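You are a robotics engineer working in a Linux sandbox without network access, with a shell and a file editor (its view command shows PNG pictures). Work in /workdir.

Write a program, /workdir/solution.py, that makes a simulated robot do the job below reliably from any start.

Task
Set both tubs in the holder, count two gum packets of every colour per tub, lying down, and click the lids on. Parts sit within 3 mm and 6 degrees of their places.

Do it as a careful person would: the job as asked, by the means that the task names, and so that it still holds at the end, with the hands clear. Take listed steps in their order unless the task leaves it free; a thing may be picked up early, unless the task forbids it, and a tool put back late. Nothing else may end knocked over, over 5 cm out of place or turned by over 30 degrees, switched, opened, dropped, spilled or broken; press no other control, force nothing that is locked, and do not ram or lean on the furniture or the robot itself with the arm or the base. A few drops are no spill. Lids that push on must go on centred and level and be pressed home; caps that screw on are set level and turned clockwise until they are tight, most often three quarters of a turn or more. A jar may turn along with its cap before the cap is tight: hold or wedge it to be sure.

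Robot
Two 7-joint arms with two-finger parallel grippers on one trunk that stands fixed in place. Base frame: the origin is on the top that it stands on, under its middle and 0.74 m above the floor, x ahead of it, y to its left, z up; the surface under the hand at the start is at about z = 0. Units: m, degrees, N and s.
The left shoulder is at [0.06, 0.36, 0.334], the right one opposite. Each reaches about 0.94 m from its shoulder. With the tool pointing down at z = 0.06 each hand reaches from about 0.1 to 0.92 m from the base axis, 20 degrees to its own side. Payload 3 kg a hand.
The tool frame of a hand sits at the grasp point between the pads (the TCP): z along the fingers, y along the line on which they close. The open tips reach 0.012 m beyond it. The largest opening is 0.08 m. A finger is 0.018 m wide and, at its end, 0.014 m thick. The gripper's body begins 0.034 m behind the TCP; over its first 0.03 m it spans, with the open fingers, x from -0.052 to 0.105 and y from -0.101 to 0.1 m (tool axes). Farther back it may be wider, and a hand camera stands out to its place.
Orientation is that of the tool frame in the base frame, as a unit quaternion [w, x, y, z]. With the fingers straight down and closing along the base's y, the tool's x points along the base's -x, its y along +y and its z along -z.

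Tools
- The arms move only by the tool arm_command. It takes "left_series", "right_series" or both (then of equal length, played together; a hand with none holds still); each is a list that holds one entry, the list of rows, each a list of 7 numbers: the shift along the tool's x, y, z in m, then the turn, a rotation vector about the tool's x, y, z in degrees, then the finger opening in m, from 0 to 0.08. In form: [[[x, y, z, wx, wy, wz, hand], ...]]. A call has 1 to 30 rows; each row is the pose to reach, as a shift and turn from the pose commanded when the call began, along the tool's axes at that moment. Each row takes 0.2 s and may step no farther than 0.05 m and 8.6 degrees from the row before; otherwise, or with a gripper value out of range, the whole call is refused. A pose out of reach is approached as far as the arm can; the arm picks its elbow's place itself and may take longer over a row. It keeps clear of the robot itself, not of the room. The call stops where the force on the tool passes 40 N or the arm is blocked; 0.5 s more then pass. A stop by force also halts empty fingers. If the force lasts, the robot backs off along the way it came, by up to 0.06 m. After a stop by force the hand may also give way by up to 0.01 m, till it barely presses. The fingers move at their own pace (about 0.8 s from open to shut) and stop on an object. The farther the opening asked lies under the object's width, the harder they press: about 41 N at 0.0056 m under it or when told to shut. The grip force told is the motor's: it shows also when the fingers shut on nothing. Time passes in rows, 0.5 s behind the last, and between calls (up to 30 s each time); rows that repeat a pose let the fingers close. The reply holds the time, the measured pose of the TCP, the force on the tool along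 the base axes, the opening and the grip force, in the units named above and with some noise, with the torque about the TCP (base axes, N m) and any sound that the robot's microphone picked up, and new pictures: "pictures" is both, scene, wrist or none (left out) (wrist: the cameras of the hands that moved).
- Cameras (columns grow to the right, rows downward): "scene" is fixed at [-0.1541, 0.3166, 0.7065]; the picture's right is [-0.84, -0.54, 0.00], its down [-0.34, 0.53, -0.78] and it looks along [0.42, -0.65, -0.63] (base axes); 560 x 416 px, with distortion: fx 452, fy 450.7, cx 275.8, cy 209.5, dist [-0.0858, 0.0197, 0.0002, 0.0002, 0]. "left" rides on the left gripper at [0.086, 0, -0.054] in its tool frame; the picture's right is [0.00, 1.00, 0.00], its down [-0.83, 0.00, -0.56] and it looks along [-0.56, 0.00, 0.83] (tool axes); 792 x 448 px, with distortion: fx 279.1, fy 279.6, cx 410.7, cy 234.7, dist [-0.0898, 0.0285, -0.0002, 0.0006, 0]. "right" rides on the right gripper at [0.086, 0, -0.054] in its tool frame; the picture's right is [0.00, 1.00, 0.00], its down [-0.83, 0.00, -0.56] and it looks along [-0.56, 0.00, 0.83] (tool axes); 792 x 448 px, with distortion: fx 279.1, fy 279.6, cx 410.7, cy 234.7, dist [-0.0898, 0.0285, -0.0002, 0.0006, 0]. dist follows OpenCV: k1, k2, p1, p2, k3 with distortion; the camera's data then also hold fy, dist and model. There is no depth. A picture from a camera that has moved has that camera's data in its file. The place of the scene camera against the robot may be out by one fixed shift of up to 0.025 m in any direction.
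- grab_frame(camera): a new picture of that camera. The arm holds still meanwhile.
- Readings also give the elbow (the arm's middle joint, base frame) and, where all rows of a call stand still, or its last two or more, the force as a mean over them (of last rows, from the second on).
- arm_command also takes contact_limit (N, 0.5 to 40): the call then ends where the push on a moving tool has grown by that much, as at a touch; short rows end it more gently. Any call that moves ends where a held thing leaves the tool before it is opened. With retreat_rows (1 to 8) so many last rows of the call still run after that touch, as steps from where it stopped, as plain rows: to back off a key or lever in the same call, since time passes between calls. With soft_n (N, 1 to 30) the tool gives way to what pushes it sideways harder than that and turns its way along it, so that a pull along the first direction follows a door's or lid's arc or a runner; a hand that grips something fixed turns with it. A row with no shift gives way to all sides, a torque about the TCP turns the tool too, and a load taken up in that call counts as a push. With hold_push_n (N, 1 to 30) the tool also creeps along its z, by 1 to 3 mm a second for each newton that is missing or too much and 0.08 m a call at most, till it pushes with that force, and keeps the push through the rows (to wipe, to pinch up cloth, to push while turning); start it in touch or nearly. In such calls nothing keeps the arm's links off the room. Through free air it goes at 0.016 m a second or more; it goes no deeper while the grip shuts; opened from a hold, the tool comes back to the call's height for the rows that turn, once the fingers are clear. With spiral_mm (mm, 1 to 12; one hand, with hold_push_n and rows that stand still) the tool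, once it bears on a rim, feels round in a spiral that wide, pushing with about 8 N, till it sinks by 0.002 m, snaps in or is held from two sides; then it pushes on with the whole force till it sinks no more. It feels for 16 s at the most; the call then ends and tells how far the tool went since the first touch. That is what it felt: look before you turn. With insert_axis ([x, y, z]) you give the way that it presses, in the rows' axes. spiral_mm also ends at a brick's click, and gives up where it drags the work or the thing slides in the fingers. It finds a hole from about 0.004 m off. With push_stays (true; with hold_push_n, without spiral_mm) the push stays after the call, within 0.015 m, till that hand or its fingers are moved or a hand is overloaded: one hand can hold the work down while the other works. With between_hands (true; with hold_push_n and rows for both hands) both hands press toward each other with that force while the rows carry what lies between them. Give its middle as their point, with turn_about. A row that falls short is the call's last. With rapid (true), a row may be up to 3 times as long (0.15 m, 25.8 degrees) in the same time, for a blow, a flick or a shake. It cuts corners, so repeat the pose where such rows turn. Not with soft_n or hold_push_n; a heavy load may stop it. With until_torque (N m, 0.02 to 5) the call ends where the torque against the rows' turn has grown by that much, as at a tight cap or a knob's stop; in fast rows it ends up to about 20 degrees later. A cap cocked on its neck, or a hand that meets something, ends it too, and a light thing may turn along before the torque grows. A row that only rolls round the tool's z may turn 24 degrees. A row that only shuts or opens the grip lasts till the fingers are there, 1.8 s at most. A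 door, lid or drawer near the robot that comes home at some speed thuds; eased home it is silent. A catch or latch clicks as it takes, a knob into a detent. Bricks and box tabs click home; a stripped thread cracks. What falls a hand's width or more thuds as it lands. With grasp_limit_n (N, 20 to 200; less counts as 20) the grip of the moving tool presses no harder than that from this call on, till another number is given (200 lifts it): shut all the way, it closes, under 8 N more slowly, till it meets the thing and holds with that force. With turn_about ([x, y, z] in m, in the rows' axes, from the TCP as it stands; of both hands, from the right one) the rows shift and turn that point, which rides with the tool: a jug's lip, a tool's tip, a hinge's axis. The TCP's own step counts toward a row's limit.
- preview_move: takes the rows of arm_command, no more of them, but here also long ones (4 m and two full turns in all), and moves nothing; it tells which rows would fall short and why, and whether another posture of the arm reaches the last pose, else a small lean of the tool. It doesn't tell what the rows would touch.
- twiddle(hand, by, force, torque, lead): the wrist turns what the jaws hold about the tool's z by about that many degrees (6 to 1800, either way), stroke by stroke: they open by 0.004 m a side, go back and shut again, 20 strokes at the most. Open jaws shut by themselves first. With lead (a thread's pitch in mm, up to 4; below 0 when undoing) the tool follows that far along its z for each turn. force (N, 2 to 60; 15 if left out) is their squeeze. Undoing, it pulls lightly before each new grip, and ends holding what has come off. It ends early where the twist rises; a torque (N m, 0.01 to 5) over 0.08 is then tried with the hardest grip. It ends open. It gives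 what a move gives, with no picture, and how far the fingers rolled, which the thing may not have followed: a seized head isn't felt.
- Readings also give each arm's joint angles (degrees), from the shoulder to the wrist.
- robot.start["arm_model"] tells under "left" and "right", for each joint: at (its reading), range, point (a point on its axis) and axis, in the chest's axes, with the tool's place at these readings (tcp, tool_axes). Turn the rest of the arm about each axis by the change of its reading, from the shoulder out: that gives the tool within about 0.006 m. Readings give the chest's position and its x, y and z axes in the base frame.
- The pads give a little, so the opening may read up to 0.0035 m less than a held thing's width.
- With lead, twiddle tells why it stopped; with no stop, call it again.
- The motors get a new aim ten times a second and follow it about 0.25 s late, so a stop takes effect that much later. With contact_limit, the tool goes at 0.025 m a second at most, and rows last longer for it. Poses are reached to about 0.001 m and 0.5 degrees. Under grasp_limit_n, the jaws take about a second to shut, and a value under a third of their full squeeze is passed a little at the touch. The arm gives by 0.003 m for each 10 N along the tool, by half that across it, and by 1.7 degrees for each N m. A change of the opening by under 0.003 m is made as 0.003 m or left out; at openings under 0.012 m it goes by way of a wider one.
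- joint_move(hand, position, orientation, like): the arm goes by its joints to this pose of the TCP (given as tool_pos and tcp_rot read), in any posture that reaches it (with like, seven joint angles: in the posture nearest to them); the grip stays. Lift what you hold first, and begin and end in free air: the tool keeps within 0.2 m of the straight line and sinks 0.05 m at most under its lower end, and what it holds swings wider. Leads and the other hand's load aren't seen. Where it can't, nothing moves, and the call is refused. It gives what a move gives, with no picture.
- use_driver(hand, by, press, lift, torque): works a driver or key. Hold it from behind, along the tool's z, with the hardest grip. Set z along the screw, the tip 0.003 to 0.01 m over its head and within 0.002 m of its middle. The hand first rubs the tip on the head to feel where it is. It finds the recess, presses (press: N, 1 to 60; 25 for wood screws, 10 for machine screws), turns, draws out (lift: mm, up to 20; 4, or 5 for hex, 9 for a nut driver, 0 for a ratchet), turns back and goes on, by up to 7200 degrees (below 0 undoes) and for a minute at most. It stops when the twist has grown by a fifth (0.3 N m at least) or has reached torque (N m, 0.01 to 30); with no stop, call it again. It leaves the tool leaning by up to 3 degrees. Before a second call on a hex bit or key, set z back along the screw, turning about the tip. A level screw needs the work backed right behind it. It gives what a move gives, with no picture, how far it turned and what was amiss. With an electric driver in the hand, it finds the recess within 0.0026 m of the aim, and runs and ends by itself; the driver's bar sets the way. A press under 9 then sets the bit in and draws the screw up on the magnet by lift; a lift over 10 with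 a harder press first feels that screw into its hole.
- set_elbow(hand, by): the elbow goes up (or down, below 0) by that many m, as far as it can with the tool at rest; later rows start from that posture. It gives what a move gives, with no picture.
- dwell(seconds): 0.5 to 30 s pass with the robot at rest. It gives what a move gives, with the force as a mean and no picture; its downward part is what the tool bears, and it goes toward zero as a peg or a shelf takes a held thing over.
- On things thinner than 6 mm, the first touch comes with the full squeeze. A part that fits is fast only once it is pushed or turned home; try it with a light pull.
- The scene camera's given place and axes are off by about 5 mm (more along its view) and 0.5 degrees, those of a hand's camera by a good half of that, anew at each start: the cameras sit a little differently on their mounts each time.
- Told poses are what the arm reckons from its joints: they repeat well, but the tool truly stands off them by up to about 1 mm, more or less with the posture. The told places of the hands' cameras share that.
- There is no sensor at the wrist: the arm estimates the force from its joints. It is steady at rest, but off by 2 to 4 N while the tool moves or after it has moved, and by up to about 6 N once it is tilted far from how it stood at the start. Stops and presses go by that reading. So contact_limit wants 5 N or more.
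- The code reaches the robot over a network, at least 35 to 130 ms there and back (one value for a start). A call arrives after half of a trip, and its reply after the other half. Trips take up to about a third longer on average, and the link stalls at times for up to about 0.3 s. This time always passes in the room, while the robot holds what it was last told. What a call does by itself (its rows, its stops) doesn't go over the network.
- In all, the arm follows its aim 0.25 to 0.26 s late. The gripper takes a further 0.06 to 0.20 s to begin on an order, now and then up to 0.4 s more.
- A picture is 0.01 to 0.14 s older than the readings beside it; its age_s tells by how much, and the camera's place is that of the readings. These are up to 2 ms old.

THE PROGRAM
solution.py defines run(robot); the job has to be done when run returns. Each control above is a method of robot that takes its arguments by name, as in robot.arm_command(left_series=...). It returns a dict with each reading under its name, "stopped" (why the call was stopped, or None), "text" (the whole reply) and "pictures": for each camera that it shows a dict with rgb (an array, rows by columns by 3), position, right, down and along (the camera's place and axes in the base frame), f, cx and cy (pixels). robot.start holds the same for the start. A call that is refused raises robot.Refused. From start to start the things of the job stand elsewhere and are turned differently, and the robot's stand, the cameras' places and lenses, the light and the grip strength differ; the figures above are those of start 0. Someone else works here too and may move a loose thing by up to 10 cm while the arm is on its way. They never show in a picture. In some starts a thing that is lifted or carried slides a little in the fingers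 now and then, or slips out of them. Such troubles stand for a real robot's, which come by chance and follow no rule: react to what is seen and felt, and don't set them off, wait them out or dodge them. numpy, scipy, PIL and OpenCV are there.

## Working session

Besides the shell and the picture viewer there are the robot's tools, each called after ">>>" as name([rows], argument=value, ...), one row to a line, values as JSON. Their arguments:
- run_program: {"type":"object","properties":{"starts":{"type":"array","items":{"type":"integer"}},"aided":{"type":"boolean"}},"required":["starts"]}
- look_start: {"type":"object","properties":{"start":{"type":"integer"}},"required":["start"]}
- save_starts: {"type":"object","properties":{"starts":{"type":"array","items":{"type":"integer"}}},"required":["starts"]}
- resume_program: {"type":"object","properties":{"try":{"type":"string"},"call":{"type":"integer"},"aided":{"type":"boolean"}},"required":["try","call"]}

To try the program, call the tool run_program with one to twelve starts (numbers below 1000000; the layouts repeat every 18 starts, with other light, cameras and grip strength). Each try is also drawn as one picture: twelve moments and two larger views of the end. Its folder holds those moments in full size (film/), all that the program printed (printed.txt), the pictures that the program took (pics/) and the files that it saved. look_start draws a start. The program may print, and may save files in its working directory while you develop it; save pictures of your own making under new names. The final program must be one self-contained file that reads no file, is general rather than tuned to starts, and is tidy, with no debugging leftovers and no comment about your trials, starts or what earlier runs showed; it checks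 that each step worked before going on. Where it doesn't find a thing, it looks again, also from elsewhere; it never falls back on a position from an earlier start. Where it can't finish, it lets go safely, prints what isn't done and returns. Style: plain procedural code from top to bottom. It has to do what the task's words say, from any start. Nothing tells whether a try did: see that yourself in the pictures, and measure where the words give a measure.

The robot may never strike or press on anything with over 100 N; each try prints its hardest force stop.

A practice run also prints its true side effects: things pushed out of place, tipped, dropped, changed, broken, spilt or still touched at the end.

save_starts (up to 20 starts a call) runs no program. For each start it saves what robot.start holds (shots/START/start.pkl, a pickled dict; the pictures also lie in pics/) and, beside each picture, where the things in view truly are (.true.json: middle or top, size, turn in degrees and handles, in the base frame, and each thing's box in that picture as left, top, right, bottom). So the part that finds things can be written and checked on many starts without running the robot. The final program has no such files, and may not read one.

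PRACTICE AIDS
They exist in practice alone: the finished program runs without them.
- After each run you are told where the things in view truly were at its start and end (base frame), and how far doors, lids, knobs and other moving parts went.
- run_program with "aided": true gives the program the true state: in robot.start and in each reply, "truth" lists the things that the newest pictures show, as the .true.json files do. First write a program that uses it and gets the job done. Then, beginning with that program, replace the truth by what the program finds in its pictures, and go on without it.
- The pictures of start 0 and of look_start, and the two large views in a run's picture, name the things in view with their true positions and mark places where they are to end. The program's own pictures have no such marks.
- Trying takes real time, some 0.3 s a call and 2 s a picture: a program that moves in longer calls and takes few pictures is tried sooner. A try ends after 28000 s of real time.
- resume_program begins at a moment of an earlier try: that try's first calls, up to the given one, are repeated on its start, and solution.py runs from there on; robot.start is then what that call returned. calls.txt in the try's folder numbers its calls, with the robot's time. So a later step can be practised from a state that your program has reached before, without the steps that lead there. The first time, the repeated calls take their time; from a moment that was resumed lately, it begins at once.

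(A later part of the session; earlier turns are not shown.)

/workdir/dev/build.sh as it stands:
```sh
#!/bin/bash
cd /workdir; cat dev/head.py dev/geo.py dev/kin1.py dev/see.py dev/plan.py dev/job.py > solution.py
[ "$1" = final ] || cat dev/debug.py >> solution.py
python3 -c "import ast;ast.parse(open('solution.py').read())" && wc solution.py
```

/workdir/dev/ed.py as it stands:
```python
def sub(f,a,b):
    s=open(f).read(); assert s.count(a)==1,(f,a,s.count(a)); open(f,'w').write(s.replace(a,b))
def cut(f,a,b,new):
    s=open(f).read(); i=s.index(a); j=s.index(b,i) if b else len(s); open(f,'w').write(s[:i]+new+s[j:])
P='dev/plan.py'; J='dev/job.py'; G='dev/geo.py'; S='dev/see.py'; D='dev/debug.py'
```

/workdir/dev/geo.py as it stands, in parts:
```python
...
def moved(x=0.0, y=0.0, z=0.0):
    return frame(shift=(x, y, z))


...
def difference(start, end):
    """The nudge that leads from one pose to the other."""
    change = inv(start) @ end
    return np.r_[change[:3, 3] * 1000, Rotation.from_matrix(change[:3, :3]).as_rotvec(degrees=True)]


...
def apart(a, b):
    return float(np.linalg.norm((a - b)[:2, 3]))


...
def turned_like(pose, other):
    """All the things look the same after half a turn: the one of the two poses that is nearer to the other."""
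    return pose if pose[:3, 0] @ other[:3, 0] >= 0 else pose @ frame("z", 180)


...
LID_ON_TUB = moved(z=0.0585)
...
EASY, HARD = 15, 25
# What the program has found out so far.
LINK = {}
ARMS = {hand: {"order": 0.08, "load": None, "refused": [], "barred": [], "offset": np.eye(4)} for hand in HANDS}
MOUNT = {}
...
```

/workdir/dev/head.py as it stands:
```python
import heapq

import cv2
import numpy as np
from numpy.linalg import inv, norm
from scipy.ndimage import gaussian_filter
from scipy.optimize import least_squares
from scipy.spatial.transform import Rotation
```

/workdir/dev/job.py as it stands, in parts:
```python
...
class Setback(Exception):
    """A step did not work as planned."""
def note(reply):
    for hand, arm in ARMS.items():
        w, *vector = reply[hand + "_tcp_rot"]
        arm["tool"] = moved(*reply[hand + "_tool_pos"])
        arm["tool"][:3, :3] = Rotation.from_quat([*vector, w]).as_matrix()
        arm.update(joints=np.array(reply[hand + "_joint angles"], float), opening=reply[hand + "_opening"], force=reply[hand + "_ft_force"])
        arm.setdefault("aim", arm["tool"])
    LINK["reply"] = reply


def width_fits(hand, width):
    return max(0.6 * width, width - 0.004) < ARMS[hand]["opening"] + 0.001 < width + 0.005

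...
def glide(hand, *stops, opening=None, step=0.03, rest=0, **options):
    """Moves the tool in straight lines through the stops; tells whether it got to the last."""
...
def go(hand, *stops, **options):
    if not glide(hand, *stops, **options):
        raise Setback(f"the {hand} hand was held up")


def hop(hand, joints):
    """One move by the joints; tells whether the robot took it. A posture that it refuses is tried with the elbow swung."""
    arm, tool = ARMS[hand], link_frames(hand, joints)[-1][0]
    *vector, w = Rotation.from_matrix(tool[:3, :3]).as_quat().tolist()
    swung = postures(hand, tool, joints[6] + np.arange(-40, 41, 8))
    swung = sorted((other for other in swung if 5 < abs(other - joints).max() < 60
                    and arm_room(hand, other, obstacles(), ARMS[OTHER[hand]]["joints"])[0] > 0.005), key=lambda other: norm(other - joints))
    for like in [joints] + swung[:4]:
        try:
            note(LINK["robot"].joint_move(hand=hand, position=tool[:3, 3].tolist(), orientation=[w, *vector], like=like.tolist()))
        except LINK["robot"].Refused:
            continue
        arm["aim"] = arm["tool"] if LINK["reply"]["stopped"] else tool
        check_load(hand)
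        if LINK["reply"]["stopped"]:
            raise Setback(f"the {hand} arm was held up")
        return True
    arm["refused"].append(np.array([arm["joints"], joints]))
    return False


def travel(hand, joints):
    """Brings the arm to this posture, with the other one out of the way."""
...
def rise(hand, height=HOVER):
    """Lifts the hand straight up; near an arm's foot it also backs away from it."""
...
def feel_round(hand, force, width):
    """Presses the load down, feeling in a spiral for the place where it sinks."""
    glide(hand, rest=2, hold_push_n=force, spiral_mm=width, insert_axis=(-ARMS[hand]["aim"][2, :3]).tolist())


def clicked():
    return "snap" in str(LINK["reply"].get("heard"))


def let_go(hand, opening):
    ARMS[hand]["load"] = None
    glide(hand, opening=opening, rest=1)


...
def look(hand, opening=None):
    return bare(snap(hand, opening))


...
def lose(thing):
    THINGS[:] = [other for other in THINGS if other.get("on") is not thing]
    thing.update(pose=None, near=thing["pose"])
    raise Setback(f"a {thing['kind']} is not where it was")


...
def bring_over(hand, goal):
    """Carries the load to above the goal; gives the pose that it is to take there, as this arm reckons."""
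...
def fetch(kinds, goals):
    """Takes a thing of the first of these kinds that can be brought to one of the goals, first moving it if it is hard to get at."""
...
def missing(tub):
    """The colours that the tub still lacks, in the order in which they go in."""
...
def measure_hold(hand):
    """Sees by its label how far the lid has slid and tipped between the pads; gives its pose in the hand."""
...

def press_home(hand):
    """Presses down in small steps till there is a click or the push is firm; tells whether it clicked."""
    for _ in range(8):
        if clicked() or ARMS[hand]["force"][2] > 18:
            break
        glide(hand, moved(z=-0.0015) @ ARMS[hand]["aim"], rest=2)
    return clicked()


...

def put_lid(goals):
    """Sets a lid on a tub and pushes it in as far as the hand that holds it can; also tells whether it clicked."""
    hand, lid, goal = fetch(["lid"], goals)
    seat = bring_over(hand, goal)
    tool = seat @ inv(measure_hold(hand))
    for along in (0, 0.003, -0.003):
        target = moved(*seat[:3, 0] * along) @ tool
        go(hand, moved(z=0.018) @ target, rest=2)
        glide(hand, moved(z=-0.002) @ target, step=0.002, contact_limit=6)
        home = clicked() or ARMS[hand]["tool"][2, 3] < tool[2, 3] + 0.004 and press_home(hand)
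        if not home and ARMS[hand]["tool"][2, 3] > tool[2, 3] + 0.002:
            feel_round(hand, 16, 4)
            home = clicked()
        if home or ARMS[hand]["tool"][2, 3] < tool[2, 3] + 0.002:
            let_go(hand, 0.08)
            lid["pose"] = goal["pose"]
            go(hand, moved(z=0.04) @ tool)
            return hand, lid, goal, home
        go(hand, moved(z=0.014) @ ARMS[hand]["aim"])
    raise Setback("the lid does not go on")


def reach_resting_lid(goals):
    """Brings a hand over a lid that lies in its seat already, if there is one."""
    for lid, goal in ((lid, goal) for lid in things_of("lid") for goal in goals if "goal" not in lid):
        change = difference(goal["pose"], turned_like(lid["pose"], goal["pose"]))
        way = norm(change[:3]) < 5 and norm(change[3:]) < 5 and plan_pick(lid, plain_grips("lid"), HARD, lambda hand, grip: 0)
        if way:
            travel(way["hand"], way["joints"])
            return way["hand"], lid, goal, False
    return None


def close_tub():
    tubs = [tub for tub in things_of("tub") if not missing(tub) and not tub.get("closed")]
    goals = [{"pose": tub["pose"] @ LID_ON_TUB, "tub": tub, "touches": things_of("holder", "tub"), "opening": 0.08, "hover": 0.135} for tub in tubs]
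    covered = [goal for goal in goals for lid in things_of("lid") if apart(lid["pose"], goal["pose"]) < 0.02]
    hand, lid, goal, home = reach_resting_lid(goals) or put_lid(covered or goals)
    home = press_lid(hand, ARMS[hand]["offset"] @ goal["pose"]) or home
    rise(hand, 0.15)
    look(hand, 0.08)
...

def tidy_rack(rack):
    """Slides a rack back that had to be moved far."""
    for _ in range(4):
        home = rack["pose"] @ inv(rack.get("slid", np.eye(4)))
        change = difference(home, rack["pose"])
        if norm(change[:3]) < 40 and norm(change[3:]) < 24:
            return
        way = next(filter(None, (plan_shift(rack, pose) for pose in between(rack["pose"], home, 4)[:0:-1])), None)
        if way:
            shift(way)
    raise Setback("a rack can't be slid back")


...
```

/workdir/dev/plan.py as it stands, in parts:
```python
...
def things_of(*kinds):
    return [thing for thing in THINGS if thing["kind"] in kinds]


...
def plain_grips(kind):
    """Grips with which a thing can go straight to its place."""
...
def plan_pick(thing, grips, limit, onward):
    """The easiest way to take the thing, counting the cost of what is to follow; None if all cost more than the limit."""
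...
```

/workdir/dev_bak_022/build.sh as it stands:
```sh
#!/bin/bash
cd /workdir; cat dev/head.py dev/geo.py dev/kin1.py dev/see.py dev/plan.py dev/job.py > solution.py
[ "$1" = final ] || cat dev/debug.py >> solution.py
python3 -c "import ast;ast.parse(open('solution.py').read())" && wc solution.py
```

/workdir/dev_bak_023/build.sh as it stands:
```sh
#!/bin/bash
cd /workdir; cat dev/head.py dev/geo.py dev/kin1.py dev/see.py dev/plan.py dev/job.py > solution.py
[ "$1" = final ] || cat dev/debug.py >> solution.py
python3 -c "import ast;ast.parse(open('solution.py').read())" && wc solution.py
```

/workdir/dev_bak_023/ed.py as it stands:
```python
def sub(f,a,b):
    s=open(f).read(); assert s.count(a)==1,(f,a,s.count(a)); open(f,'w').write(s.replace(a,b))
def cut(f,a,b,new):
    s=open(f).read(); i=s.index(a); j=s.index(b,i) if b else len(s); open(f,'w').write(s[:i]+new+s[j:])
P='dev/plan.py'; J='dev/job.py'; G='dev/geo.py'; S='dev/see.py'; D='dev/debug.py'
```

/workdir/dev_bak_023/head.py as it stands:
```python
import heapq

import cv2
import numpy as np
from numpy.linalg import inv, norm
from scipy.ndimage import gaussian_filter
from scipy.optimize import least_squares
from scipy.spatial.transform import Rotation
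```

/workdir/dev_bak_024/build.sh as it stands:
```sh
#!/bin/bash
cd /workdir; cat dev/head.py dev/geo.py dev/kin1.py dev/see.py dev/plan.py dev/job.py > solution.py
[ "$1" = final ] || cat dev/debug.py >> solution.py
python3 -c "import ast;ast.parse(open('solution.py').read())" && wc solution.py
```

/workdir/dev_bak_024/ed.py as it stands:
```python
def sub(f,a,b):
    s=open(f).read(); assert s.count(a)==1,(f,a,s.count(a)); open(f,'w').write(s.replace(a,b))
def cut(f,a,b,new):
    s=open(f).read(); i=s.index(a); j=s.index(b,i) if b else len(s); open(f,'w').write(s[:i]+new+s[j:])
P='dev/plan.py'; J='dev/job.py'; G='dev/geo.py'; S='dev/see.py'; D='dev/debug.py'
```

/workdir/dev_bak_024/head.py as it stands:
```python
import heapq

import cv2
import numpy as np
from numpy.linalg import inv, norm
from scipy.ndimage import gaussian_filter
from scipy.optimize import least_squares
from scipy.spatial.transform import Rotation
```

```bash
cd /workdir && sed -n 93,207p dev/plan.py; grep -ho "'heard': '[^']*'" runs/02[34]*/log.txt tries/02[34]*/log.txt 2>/dev/null | sort | uniq -c; ls
```

```text
def squeeze(room):
    """The cost of having only so much room."""
    return np.where(room < 0.003, np.inf, 6 * (1 - room / 0.016).clip(0) ** 2)


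def strain(hand, joints):
    """The cost of each posture: near the joints' ends, with elbow or wrist swung out, or like one that could not be reached."""
    slack = np.minimum(joints - JOINT_LOW, JOINT_HIGH - joints)
    costs = (((10 - slack).clip(0) / 5) ** 2).sum(1) + ((joints[:, [0, 2, 4]] / (130, 80, 80)) ** 2).sum(1)
    twist, bend = abs(joints[:, 4]), joints[:, 5]
    costs += ((20 - bend) / 10).clip(0, 1) * ((twist - 25) / 5).clip(0) + ((abs(joints[:, 2]) - 55) / 7).clip(0, 4)
    costs[(twist > 100) | (twist > 40) & (bend < 15)] = np.inf
    for barred in ARMS[hand]["barred"]:
        costs[abs(joints - barred).max(1) < 10] = np.inf
    return costs


def next_posture(hand, tool, joints, boxes):
    """The posture that the arm can slide into from these joints on its way to a pose nearby, and its cost."""
    options = postures(hand, tool, joints[6] + np.arange(-45, 45.1, 1.5))
    options = options[abs(options - joints).max(1) < 50]
    if len(options) == 0:
        return None, np.inf
    costs = strain(hand, options) + squeeze(arm_room(hand, options, boxes))
    best = np.argmin(costs + (((options - joints) / 30) ** 2).sum(1))
    return options[best], costs[best]


def best_posture(hand, tools, boxes):
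    """The posture at the first of these poses from which the arm follows them all most easily, and its cost."""
    options = postures(hand, tools[-1])
    options = options[np.argsort(strain(hand, options))[:100]]
    if len(options) == 0:
        return None, np.inf
    costs = strain(hand, options) + squeeze(arm_room(hand, options, boxes))
    for _ in range(3):
        joints, worst = options[np.argmin(costs)], costs.min()
        costs[abs(options - joints).max(1) < 25] = np.inf
        for tool in tools[-2::-1]:
            if np.isfinite(worst):
                joints, cost = next_posture(hand, tool, joints, boxes)
                worst = max(worst, cost)
        if np.isfinite(worst):
            return joints, float(worst)
    return None, np.inf


def stopovers(hand, start, goal):
    """Postures that may serve on the way: drawn in and raised, or near the ends with the elbow anywhere."""
    found = [np.array([[swing, lift, 0, bend, 0, 180 - lift - bend, roll]]) for swing in range(-105, 91, 15)
             for lift, bend in ((-15, 135), (-15, 110), (5, 135)) for roll in (start[6], (start[6] + goal[6]) / 2, goal[6])]
    for tool in link_frames(hand, np.array([start, (start + goal) / 2, goal]))[-1]:
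        for x, z in ((0, 0.07), (0, 0.16), (0.07, 0.05), (0.12, 0.12), (-0.08, 0.1)):
            options = postures(hand, moved(x, 0, z) @ tool)
            costs = strain(hand, options)
            while len(costs) and costs.min() < 12:
                found.append(options[[np.argmin(costs)]])
                costs[abs(options - found[-1]).max(1) < 25] = np.inf
    return np.concatenate(found)


def plan_route(hand, goal):
    """Postures that lead to the goal's in clear straight moves of the joints, or None."""
    arm, boxes = ARMS[hand], obstacles()
    ends = np.array([arm["joints"], goal])
    upright = min(0.82 if arm["load"] else 0.45, *(-link_frames(hand, ends)[-1][:, 2, 2] - 0.04))

    def along(a, b):
        return np.linspace(a, b, int(abs(b - a).max() / 3) + 3)

    def room(joints):
        tools = link_frames(hand, joints)[-1]
        return np.minimum.reduce([tool_room(tools, max(arm["opening"], 0), boxes, arm["load"]), tools[:, 2, 3] - 0.09,
                                  arm_room(hand, joints, boxes, ARMS[OTHER[hand]]["joints"]), -tools[:, 2, 2] - upright])

    def hops(a, b):
        places = link_frames(hand, along(a, b))[-1][:, :3, 3]
        stray = norm(places - np.linspace(places[0], places[-1], len(places)), axis=1).max()
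        if stray < 0.13 and places[:, 2].min() > min(places[0, 2], places[-1, 2]) - 0.03:
            return [np.array([a, b])]
        return hops(a, (a + b) / 2) + hops((a + b) / 2, b)

    def clear(a, b):
        joints = along(a, b)
        needed = np.min(end_rooms - 0.002 + abs(joints[:, None] - ends).max(2) * 0.0003, 1).clip(None, 0.02)
        return (all((room(joints[part]) > needed[part]).all() for part in (slice(1, None, 5), slice(None)))
                and all(abs(move - refused).max() > 15 for move in hops(a, b) for refused in arm["refused"]))

    end_rooms = room(ends)
    if clear(*ends):
        return [move[1] for move in hops(*ends)]
    vias = stopovers(hand, *ends)
    nodes = np.r_[ends, vias[(room(vias) > 0.02) & np.isfinite(strain(hand, vias))]]
    lengths = norm(nodes[:, None] - nodes, axis=2) + 60
    order, came_from = [(0, 0, 0, 0)], {}
    for _ in range(2500):
        while order and order[0][2] in came_from:
            heapq.heappop(order)
        if not order:
            break
        _, length, node, before = heapq.heappop(order)
        if node == 0 or clear(nodes[before], nodes[node]):
            came_from[node] = before
            for other in set(range(len(nodes))) - set(came_from):
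                further = length + lengths[node, other]
                heapq.heappush(order, (further + 1.5 * lengths[other, 1] * (other != 1), further, other, node))
        if 1 in came_from:
            route, node = [], 1
            while node:
                route, node = [move[1] for move in hops(nodes[came_from[node]], nodes[node])] + route, came_from[node]
            return route
    return None


# ---------------------------------------------------------------- choosing grips
      1 'heard': 'pop'
     45 'heard': 'snap'
      1 'heard': 'thud'
cache
dev
dev_bak_014
dev_bak_016
dev_bak_018
dev_bak_021
dev_bak_022
dev_bak_023
dev_bak_024
pics
runs
shots
solution.py
start0
v
```

```bash
cd /workdir && cp -r dev dev_bak_025pre && python3 - <<'E'
exec(open('dev/ed.py').read())
sub(J,'''        arm.setdefault("aim", arm["tool"])
    LINK["reply"] = reply
''','''        arm.setdefault("aim", arm["tool"])
    LINK["reply"] = reply
    sounds = re.findall("snap|pop", str(reply.get("heard")))
    if sounds:
        LINK["clicked"] = sounds[-1] == "snap"
''')
sub('dev/head.py','import heapq\n','import heapq\nimport re\n')
sub(J,'''def clicked():
    return "snap" in str(LINK["reply"].get("heard"))


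''','')
sub(J,'''        if LINK["reply"]["stopped"]:
            raise Setback(f"the {hand} arm was held up")
''','''        if LINK["reply"]["stopped"]:
            arm["refused"].append(np.array([arm["joints"], joints]))
            raise Setback(f"the {hand} arm was held up")
''')
cut(J,'def press_home(hand):','def put_lid(goals):','''def press_down(hand, till_click):
    """Presses down in small steps till the push is firm, or only till the lid clicks."""
    for _ in range(8):
        if ARMS[hand]["force"][2] > 18 or till_click and LINK["clicked"]:
            break
        glide(hand, moved(z=-0.0015) @ ARMS[hand]["aim"], rest=2)


def press_lid(hand, seat):
    """Presses on the middle of a lid with the shut fingertips; tells whether it is home, by its click or by its height."""
    tips = moved(*seat[:3, 3] + (0, 0, 0.0275) - ARMS[hand]["aim"][:3, 3]) @ ARMS[hand]["aim"]
    go(hand, moved(z=0.02) @ tips, opening=0, rest=5)
    glide(hand, moved(z=-0.004) @ tips, step=0.002, contact_limit=5)
    press_down(hand, till_click=False)
    return ARMS[hand]["tool"][2, 3] < tips[2, 3] + (0.004 if LINK["clicked"] else 0.002)


''')
cut(J,'def put_lid(goals):','def tidy_rack','''def put_lid(goals):
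    """Sets a lid on a tub and pushes it in as far as the hand that holds it can."""
    hand, lid, goal = fetch(["lid"], goals)
    arm, seat = ARMS[hand], bring_over(hand, goal)
    tool = seat @ inv(measure_hold(hand))
    LINK["clicked"] = False
    for along in (0, 0.003, -0.003):
        target = moved(*seat[:3, 0] * along) @ tool
        go(hand, moved(z=0.018) @ target, rest=2)
        glide(hand, moved(z=-0.002) @ target, step=0.002, contact_limit=6)
        if arm["tool"][2, 3] < tool[2, 3] + 0.004:
            press_down(hand, till_click=True)
        if not LINK["clicked"] and arm["tool"][2, 3] > tool[2, 3] + 0.002:
            feel_round(hand, 16, 4)
        if LINK["clicked"] or arm["tool"][2, 3] < tool[2, 3] + 0.002:
            let_go(hand, 0.08)
            lid["pose"] = goal["pose"]
            go(hand, moved(z=0.04) @ tool)
            return hand, lid, goal
        go(hand, moved(z=0.014) @ arm["aim"])
    raise Setback("the lid does not go on")


def reach_resting_lid(goals):
    """Brings a hand over a lid that lies in its seat already, if there is one."""
    for lid, goal in ((lid, goal) for lid in things_of("lid") for goal in goals if "goal" not in lid):
        change = difference(goal["pose"], turned_like(lid["pose"], goal["pose"]))
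        way = norm(change[:3]) < 5 and norm(change[3:]) < 5 and plan_pick(lid, plain_grips("lid"), HARD, lambda hand, grip: 0)
        if way:
            travel(way["hand"], way["joints"])
            LINK["clicked"] = False
            return way["hand"], lid, goal
    return None


def close_tub():
    tubs = [tub for tub in things_of("tub") if not missing(tub) and not tub.get("closed")]
    goals = [{"pose": tub["pose"] @ LID_ON_TUB, "tub": tub, "touches": things_of("holder", "tub"), "opening": 0.08, "hover": 0.135} for tub in tubs]
    covered = [goal for goal in goals for lid in things_of("lid") if apart(lid["pose"], goal["pose"]) < 0.02]
    hand, lid, goal = reach_resting_lid(goals) or put_lid(covered or goals)
    home = press_lid(hand, ARMS[hand]["offset"] @ goal["pose"])
    rise(hand, 0.15)
    look(hand, 0.08)
    if not home:
        lose(lid)
    lid.update(pose=goal["pose"], goal=goal)
    goal["tub"]["closed"] = True


''')
sub(G,'LINK = {}\n','LINK = {"clicked": False}\n')
E
grep -h "press_lid\|press_home<press_lid" runs/024*/log.txt | cut -c1-130 | head -40; grep -h -B3 -A8 "'pop'" runs/02[34]*/log.txt | cut -c1-200
```

```text
526 t985 press_lid<close_tub arm_c l [0.3195, -0.082, 0.1138] F [0.9, -2.6, 1.6] op 0.0 [44, 16, 15, 136, -7, 28, -26]   
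527 t988 press_lid<close_tub arm_c l [0.3199, -0.0825, 0.095] F [1.0, -3.0, 2.4] op 0.0 [44, 19, 14, 135, -9, 26, -24]  STOP stopp
528 t989 press_home<press_lid arm_c l [0.3199, -0.0826, 0.095] F [0.7, -2.6, 4.3] op 0.0 [44, 19, 14, 135, -9, 26, -24]   
529 t990 press_home<press_lid arm_c l [0.32, -0.0826, 0.0948] F [-0.3, -1.1, 8.8] op 0.0 [44, 19, 14, 135, -9, 26, -24]   
530 t992 press_home<press_lid arm_c l [0.3201, -0.0827, 0.0948] F [-1.0, -0.4, 11.7] op 0.0 [44, 19, 14, 135, -9, 26, -24]   
531 t993 press_home<press_lid arm_c l [0.3201, -0.0827, 0.0947] F [-1.9, 1.3, 16.8] op 0.0 [44, 19, 14, 135, -9, 26, -24]   
532 t994 press_home<press_lid arm_c l [0.3202, -0.0828, 0.0946] F [-2.8, 2.3, 19.2] op 0.0 [44, 19, 14, 135, -9, 26, -24]   
564 t1048 press_lid<close_tub arm_c l [0.3186, 0.022, 0.1128] F [0.6, -2.6, 2.3] op 0.0 [51, 6, 1, 151, -2, 24, -35]   
565 t1051 press_lid<close_tub arm_c l [0.3191, 0.0216, 0.0949] F [-0.5, -1.9, 2.1] op 0.0 [51, 9, 1, 151, -2, 21, -35]  STOP stopp
566 t1052 press_home<press_lid arm_c l [0.3192, 0.0215, 0.0949] F [-0.6, -1.4, 3.7] op 0.0 [51, 9, 1, 151, -2, 21, -35]   
567 t1053 press_home<press_lid arm_c l [0.3191, 0.0216, 0.0947] F [-0.3, -2.2, 7.6] op 0.0 [51, 9, 2, 151, -2, 21, -35]   
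568 t1054 press_home<press_lid arm_c l [0.3195, 0.0215, 0.0946] F [-1.7, -2.3, 10.6] op 0.0 [51, 9, 2, 151, -2, 21, -36]   
569 t1055 press_home<press_lid arm_c l [0.3194, 0.0213, 0.0945] F [-0.8, -1.2, 15.3] op 0.0 [51, 9, 2, 151, -2, 21, -36]   
570 t1056 press_home<press_lid arm_c l [0.3195, 0.0211, 0.0945] F [-1.3, 0.1, 18.2] op 0.0 [51, 9, 2, 151, -2, 21, -36]   
541 t970 press_lid<close_tub arm_c l [0.32, 0.1208, 0.1138] F [-1.6, -1.0, 0.5] op 0.0 [33, -4, 10, 164, -1, 20, -46]   
542 t972 press_lid<close_tub arm_c l [0.3201, 0.1206, 0.0961] F [-2.4, -1.8, 0.9] op 0.0 [32, 0, 10, 164, -3, 17, -44]  STOP stopp
543 t974 press_home<press_lid arm_c l [0.3202, 0.1205, 0.096] F [-2.7, -1.3, 3.0] op 0.0 [32, 0, 10, 164, -3, 17, -44]   
544 t975 press_home<press_lid arm_c l [0.3202, 0.1205, 0.0959] F [-4.1, -1.7, 8.7] op 0.0 [32, 0, 10, 164, -3, 16, -45]   
545 t976 press_home<press_lid arm_c l [0.3203, 0.1205, 0.0958] F [-4.8, -1.3, 11.5] op 0.0 [32, 0, 10, 164, -3, 16, -45]   
546 t977 press_home<press_lid arm_c l [0.3204, 0.1204, 0.0957] F [-6.5, 0.4, 18.0] op 0.0 [32, 0, 10, 164, -3, 16, -45]   
547 t978 press_home<press_lid arm_c l [0.3204, 0.1203, 0.0956] F [-7.3, 1.5, 21.3] op 0.0 [32, 0, 10, 164, -2, 16, -45]   
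579 t1031 press_lid<close_tub arm_c l [0.3202, 0.0171, 0.1138] F [-0.4, 0.8, 1.4] op 0.0 [38, 6, 14, 150, -5, 24, -34]   
580 t1034 press_lid<close_tub arm_c l [0.3212, 0.0166, 0.096] F [0.0, -0.7, 2.9] op 0.0 [38, 9, 13, 150, -7, 22, -32]  STOP stoppe
581 t1036 press_home<press_lid arm_c l [0.3211, 0.0173, 0.0958] F [0.2, -1.7, 4.1] op 0.0 [38, 9, 13, 150, -7, 22, -32]   
582 t1037 press_home<press_lid arm_c l [0.3213, 0.0168, 0.0956] F [-1.5, 1.0, 9.6] op 0.0 [38, 9, 13, 150, -7, 21, -32]   
583 t1038 press_home<press_lid arm_c l [0.3213, 0.0168, 0.0956] F [-1.7, -0.2, 11.7] op 0.0 [38, 9, 14, 150, -7, 21, -32]   
584 t1039 press_home<press_lid arm_c l [0.3212, 0.0166, 0.0956] F [-2.6, 0.8, 16.9] op 0.0 [38, 9, 14, 150, -7, 21, -32]   
585 t1040 press_home<press_lid arm_c l [0.3213, 0.0164, 0.0955] F [-3.5, 2.0, 19.9] op 0.0 [38, 10, 14, 150, -7, 21, -32]   
493 t840 press_lid<close_tub arm_c r [0.2702, 0.0214, 0.1136] F [0.2, -0.8, 0.0] op 0.0 [55, 6, 6, 150, -2, 25, -27]   
494 t843 press_lid<close_tub arm_c r [0.2705, 0.0218, 0.0955] F [-0.5, 1.5, 0.3] op 0.0 [54, 10, 6, 149, -4, 22, -27]  STOP stoppe
495 t844 press_home<press_lid arm_c r [0.2705, 0.022, 0.0954] F [-0.6, 1.1, 2.1] op 0.0 [54, 10, 6, 149, -4, 22, -27]   
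496 t846 press_home<press_lid arm_c r [0.2703, 0.0223, 0.0951] F [0.0, 0.5, 7.1] op 0.0 [54, 10, 6, 149, -3, 21, -27]   
497 t847 press_home<press_lid arm_c r [0.2706, 0.0224, 0.095] F [-2.7, 0.6, 9.6] op 0.0 [54, 10, 6, 149, -3, 21, -27]   
498 t848 press_home<press_lid arm_c r [0.2705, 0.0225, 0.0949] F [-2.1, 0.0, 14.5] op 0.0 [54, 10, 6, 149, -3, 21, -27]   
499 t849 press_home<press_lid arm_c r [0.2705, 0.0225, 0.0949] F [-2.6, -0.9, 17.1] op 0.0 [54, 10, 6, 149, -3, 21, -27]   
500 t850 press_home<press_lid arm_c r [0.2706, 0.0226, 0.0948] F [-3.4, -2.8, 22.6] op 0.0 [54, 10, 6, 149, -3, 21, -27]   
549 t989 press_lid<close_tub arm_c r [0.2701, -0.0821, 0.1133] F [1.1, 0.2, -0.7] op 0.0 [38, -5, 16, 165, 3, 20, -38]   
550 t992 press_lid<close_tub arm_c r [0.2703, -0.0819, 0.0954] F [0.7, -0.7, -1.0] op 0.0 [37, -1, 16, 165, -1, 16, -36]  STOP sto
551 t993 press_home<press_lid arm_c r [0.2705, -0.0817, 0.0953] F [0.7, -1.2, 1.3] op 0.0 [37, 0, 16, 165, -1, 16, -36]   
552 t994 press_home<press_lid arm_c r [0.2705, -0.0816, 0.0951] F [1.4, -2.1, 8.7] op 0.0 [37, 0, 16, 165, -1, 16, -36]   
523 t901 press_home<put_lid arm_c r [0.3213, -0.4819, 0.0884] F [-2.9, 1.3, 4.9] op 0.0573 [-46, -6, 24, 171, 34, 22, 35]   
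524 t902 press_home<put_lid arm_c r [0.3215, -0.4817, 0.0882] F [-3.7, 1.5, 8.4] op 0.0573 [-46, -6, 24, 171, 34, 22, 35]   
525 t903 press_home<put_lid arm_c r [0.3214, -0.4816, 0.0873] F [-2.7, 2.0, 10.1] op 0.0573 [-46, -6, 24, 171, 34, 21, 35]   {'heard': 'snap'}
526 t906 let_go<put_lid arm_c r [0.3214, -0.482, 0.0885] F [-0.1, 1.2, 0.8] op 0.08 [-46, -6, 24, 171, 34, 21, 35]   {'heard': 'pop'}
527 t907 put_lid<close_tub arm_c r [0.3202, -0.4805, 0.1261] F [-2.0, 0.0, 0.5] op 0.08 [-46, -17, 23, 172, 31, 32, 38]   
528 t908 press_lid<close_tub arm_c r [0.3205, -0.4805, 0.1132] F [-2.0, 0.6, 1.3] op 0.0 [-46, -13, 23, 172, 32, 29, 37]   
529 t911 press_lid<close_tub arm_c r [0.3213, -0.4813, 0.0979] F [-1.0, 0.4, 1.9] op 0.0 [-45, -9, 23, 171, 33, 25, 36]  STOP stopped in row 10 (right hand): the force on the tool changed by as much a
530 t912 rise<close_tub arm_c r [0.3199, -0.48, 0.1501] F [-3.1, 0.0, 2.1] op 0.0 [-46, -23, 22, 172, 30, 38, 40]   
531 t914 snap<close_tub arm_c r [0.3201, -0.4801, 0.1501] F [-3.0, 0.0, 2.2] op 0.0795 [-46, -23, 22, 172, 30, 38, 40]   
     lids [('tub', [0.321, -0.482, 0.041], -90.0, 0)]
===== tidy_rack
===== tidy_rack
```

```bash
cd /workdir && f=$(grep -l "'pop'" runs/02[34]*/log.txt); echo $f; grep -h -A3 "'pop'" $f | tail -1 | cut -c150-400; ls $(dirname $f); cat dev/t51.py | head -40
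```

```text
runs/024_start223/log.txt
t hand): the force on the tool changed by as much as was asked; the commanded pose now  {'heard': 'snap'}
calls.txt
film
film.png
log.txt
pics
printed.txt
rec.pkl
solution.py
views.pkl
exec(open('/workdir/dev/bench.py').read())
part=int(sys.argv[1]); f0=find
def find(views,kind,area):
    global line
    least=MODELS[kind]['least']; MODELS[kind]['least']=0.1
    f=f0(views,kind,area); MODELS[kind]['least']=least
    if kind=='card': line+=' C '+' '.join('%.2f'%t['sure'] for t in f[:3])+' y%.2f'%max(t['pose'][1,3] for t in f[:2])
    elif kind=='tub': line+=' T '+' '.join('%.2f%s'%(t['sure'],'*' if min(apart(t['pose'],T) for T in tubs_of(layout(n)))<0.015 else '(%.2f %.2f)'%tuple(t['pose'][:2,3])) for t in f[:3])
    else: k=1 if kind=='holder' else 2; line+=f' {kind[0]} '+' '.join('%.2f'%t['sure'] for t in f[k-1:k+1])
    if kind=='holder': line+=' end %.3f wall %.3f'%(TABLE['area'][2]-f[0]['pose'][1,3],TABLE['area'][1]-f[0]['pose'][0,3])
    return [t for t in f if t['sure']>least]
for n in sorted(NAMES,key=layout)[part::2]:
    views=get(n); THINGS.clear(); line=f'L{layout(n):2d} {n[1:3]}_{n[9:]:3s}'; t=time.time(); lay_out(views)
    print(line.replace('0.','.'),'k',len(FIXED)-1,flush=True)
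```

```bash
cd /workdir && sed -i 's/^for n in sorted(NAMES,key=layout)\[part::2\]:/for n in [n for n in sorted(NAMES,key=layout) if layout(n)>=int(sys.argv[2])][part::2]:/' dev/t51.py && dev/build.sh && python3 -m pyflakes solution.py 2>&1 | head; (OMP_NUM_THREADS=1 timeout 560 python3 dev/t51.py 0 14 > v/t51_0.txt 2>&1 &) ; OMP_NUM_THREADS=1 timeout 560 python3 dev/t51.py 1 14 > v/t51_1.txt 2>&1; sleep 15; cat v/t51_0.txt v/t51_1.txt | sort | cut -c1-170
```

```text
 1901 12398 96368 solution.py
python3.13: No module named pyflakes
L14 16_140 C .73 .68 .37 y.76 r .70 .30 h .71 .28 end -.582 wall .426 l .70 .19 T .82* .80* k 7
L14 19_14  C .76 .74 .33 y.76 r .68 .28 h .69 .27 end -.583 wall .425 l .69 .18 T .80* .79* k 8
L14 20_176 C .71 .70 .32 y.76 r .79 .28 h .75 .27 end -.578 wall .425 l .70 .19 T .83* .80* k 8
L15 16_141 C .81 .72 .40 y.76 r .76 .30 h .76 .33 end -.582 wall .424 l .82 .19 T .84* .79* k 7
L15 18_159 C .77 .68 .33 y.76 r .67 .28 h .72 .29 end -.585 wall .425 l .74 .20 T .82* .74* k 7
L15 23_213 C .74 .73 .35 y.76 r .73 .29 h .71 .27 end -.579 wall .424 l .80 .18 T .76* .75* k 7
L15 24_231 C .81 .72 .35 y.76 r .77 .30 h .76 .32 end -.582 wall .423 l .79 .16 T .88* .82* k 9
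L16 16_142 C .73 .71 .35 y.76 r .74 .23 h .79 .26 end -.584 wall .429 l .75 .19 T .81* .78* k 7
L16 18_160 C .73 .73 .37 y.76 r .66 .26 h .73 .28 end -.581 wall .428 l .72 .14 T .85* .76* k 7
L16 23_214 C .66 .65 .32 y.76 r .63 .25 h .65 .27 end -.582 wall .432 l .69 .13 T .81* .80* k 8
L16 24_232 C .72 .68 .37 y.76 r .72 .27 h .74 .27 end -.582 wall .428 l .76 .12 T .78* .76* k 7
L17 16_143 C .77 .72 .32 y.81 r .75 .30 h .79 .27 end -.580 wall .426 l .79 .18 T .76* .74* k 6
L17 23_215 C .75 .75 .36 y.81 r .75 .29 h .78 .33 end -.582 wall .422 l .84 .18 T .77* .71* k 6
L17 24_233 C .81 .74 .36 y.81 r .74 .31 h .79 .33 end -.579 wall .424 l .86 .16 T .82* .76* k 6
```

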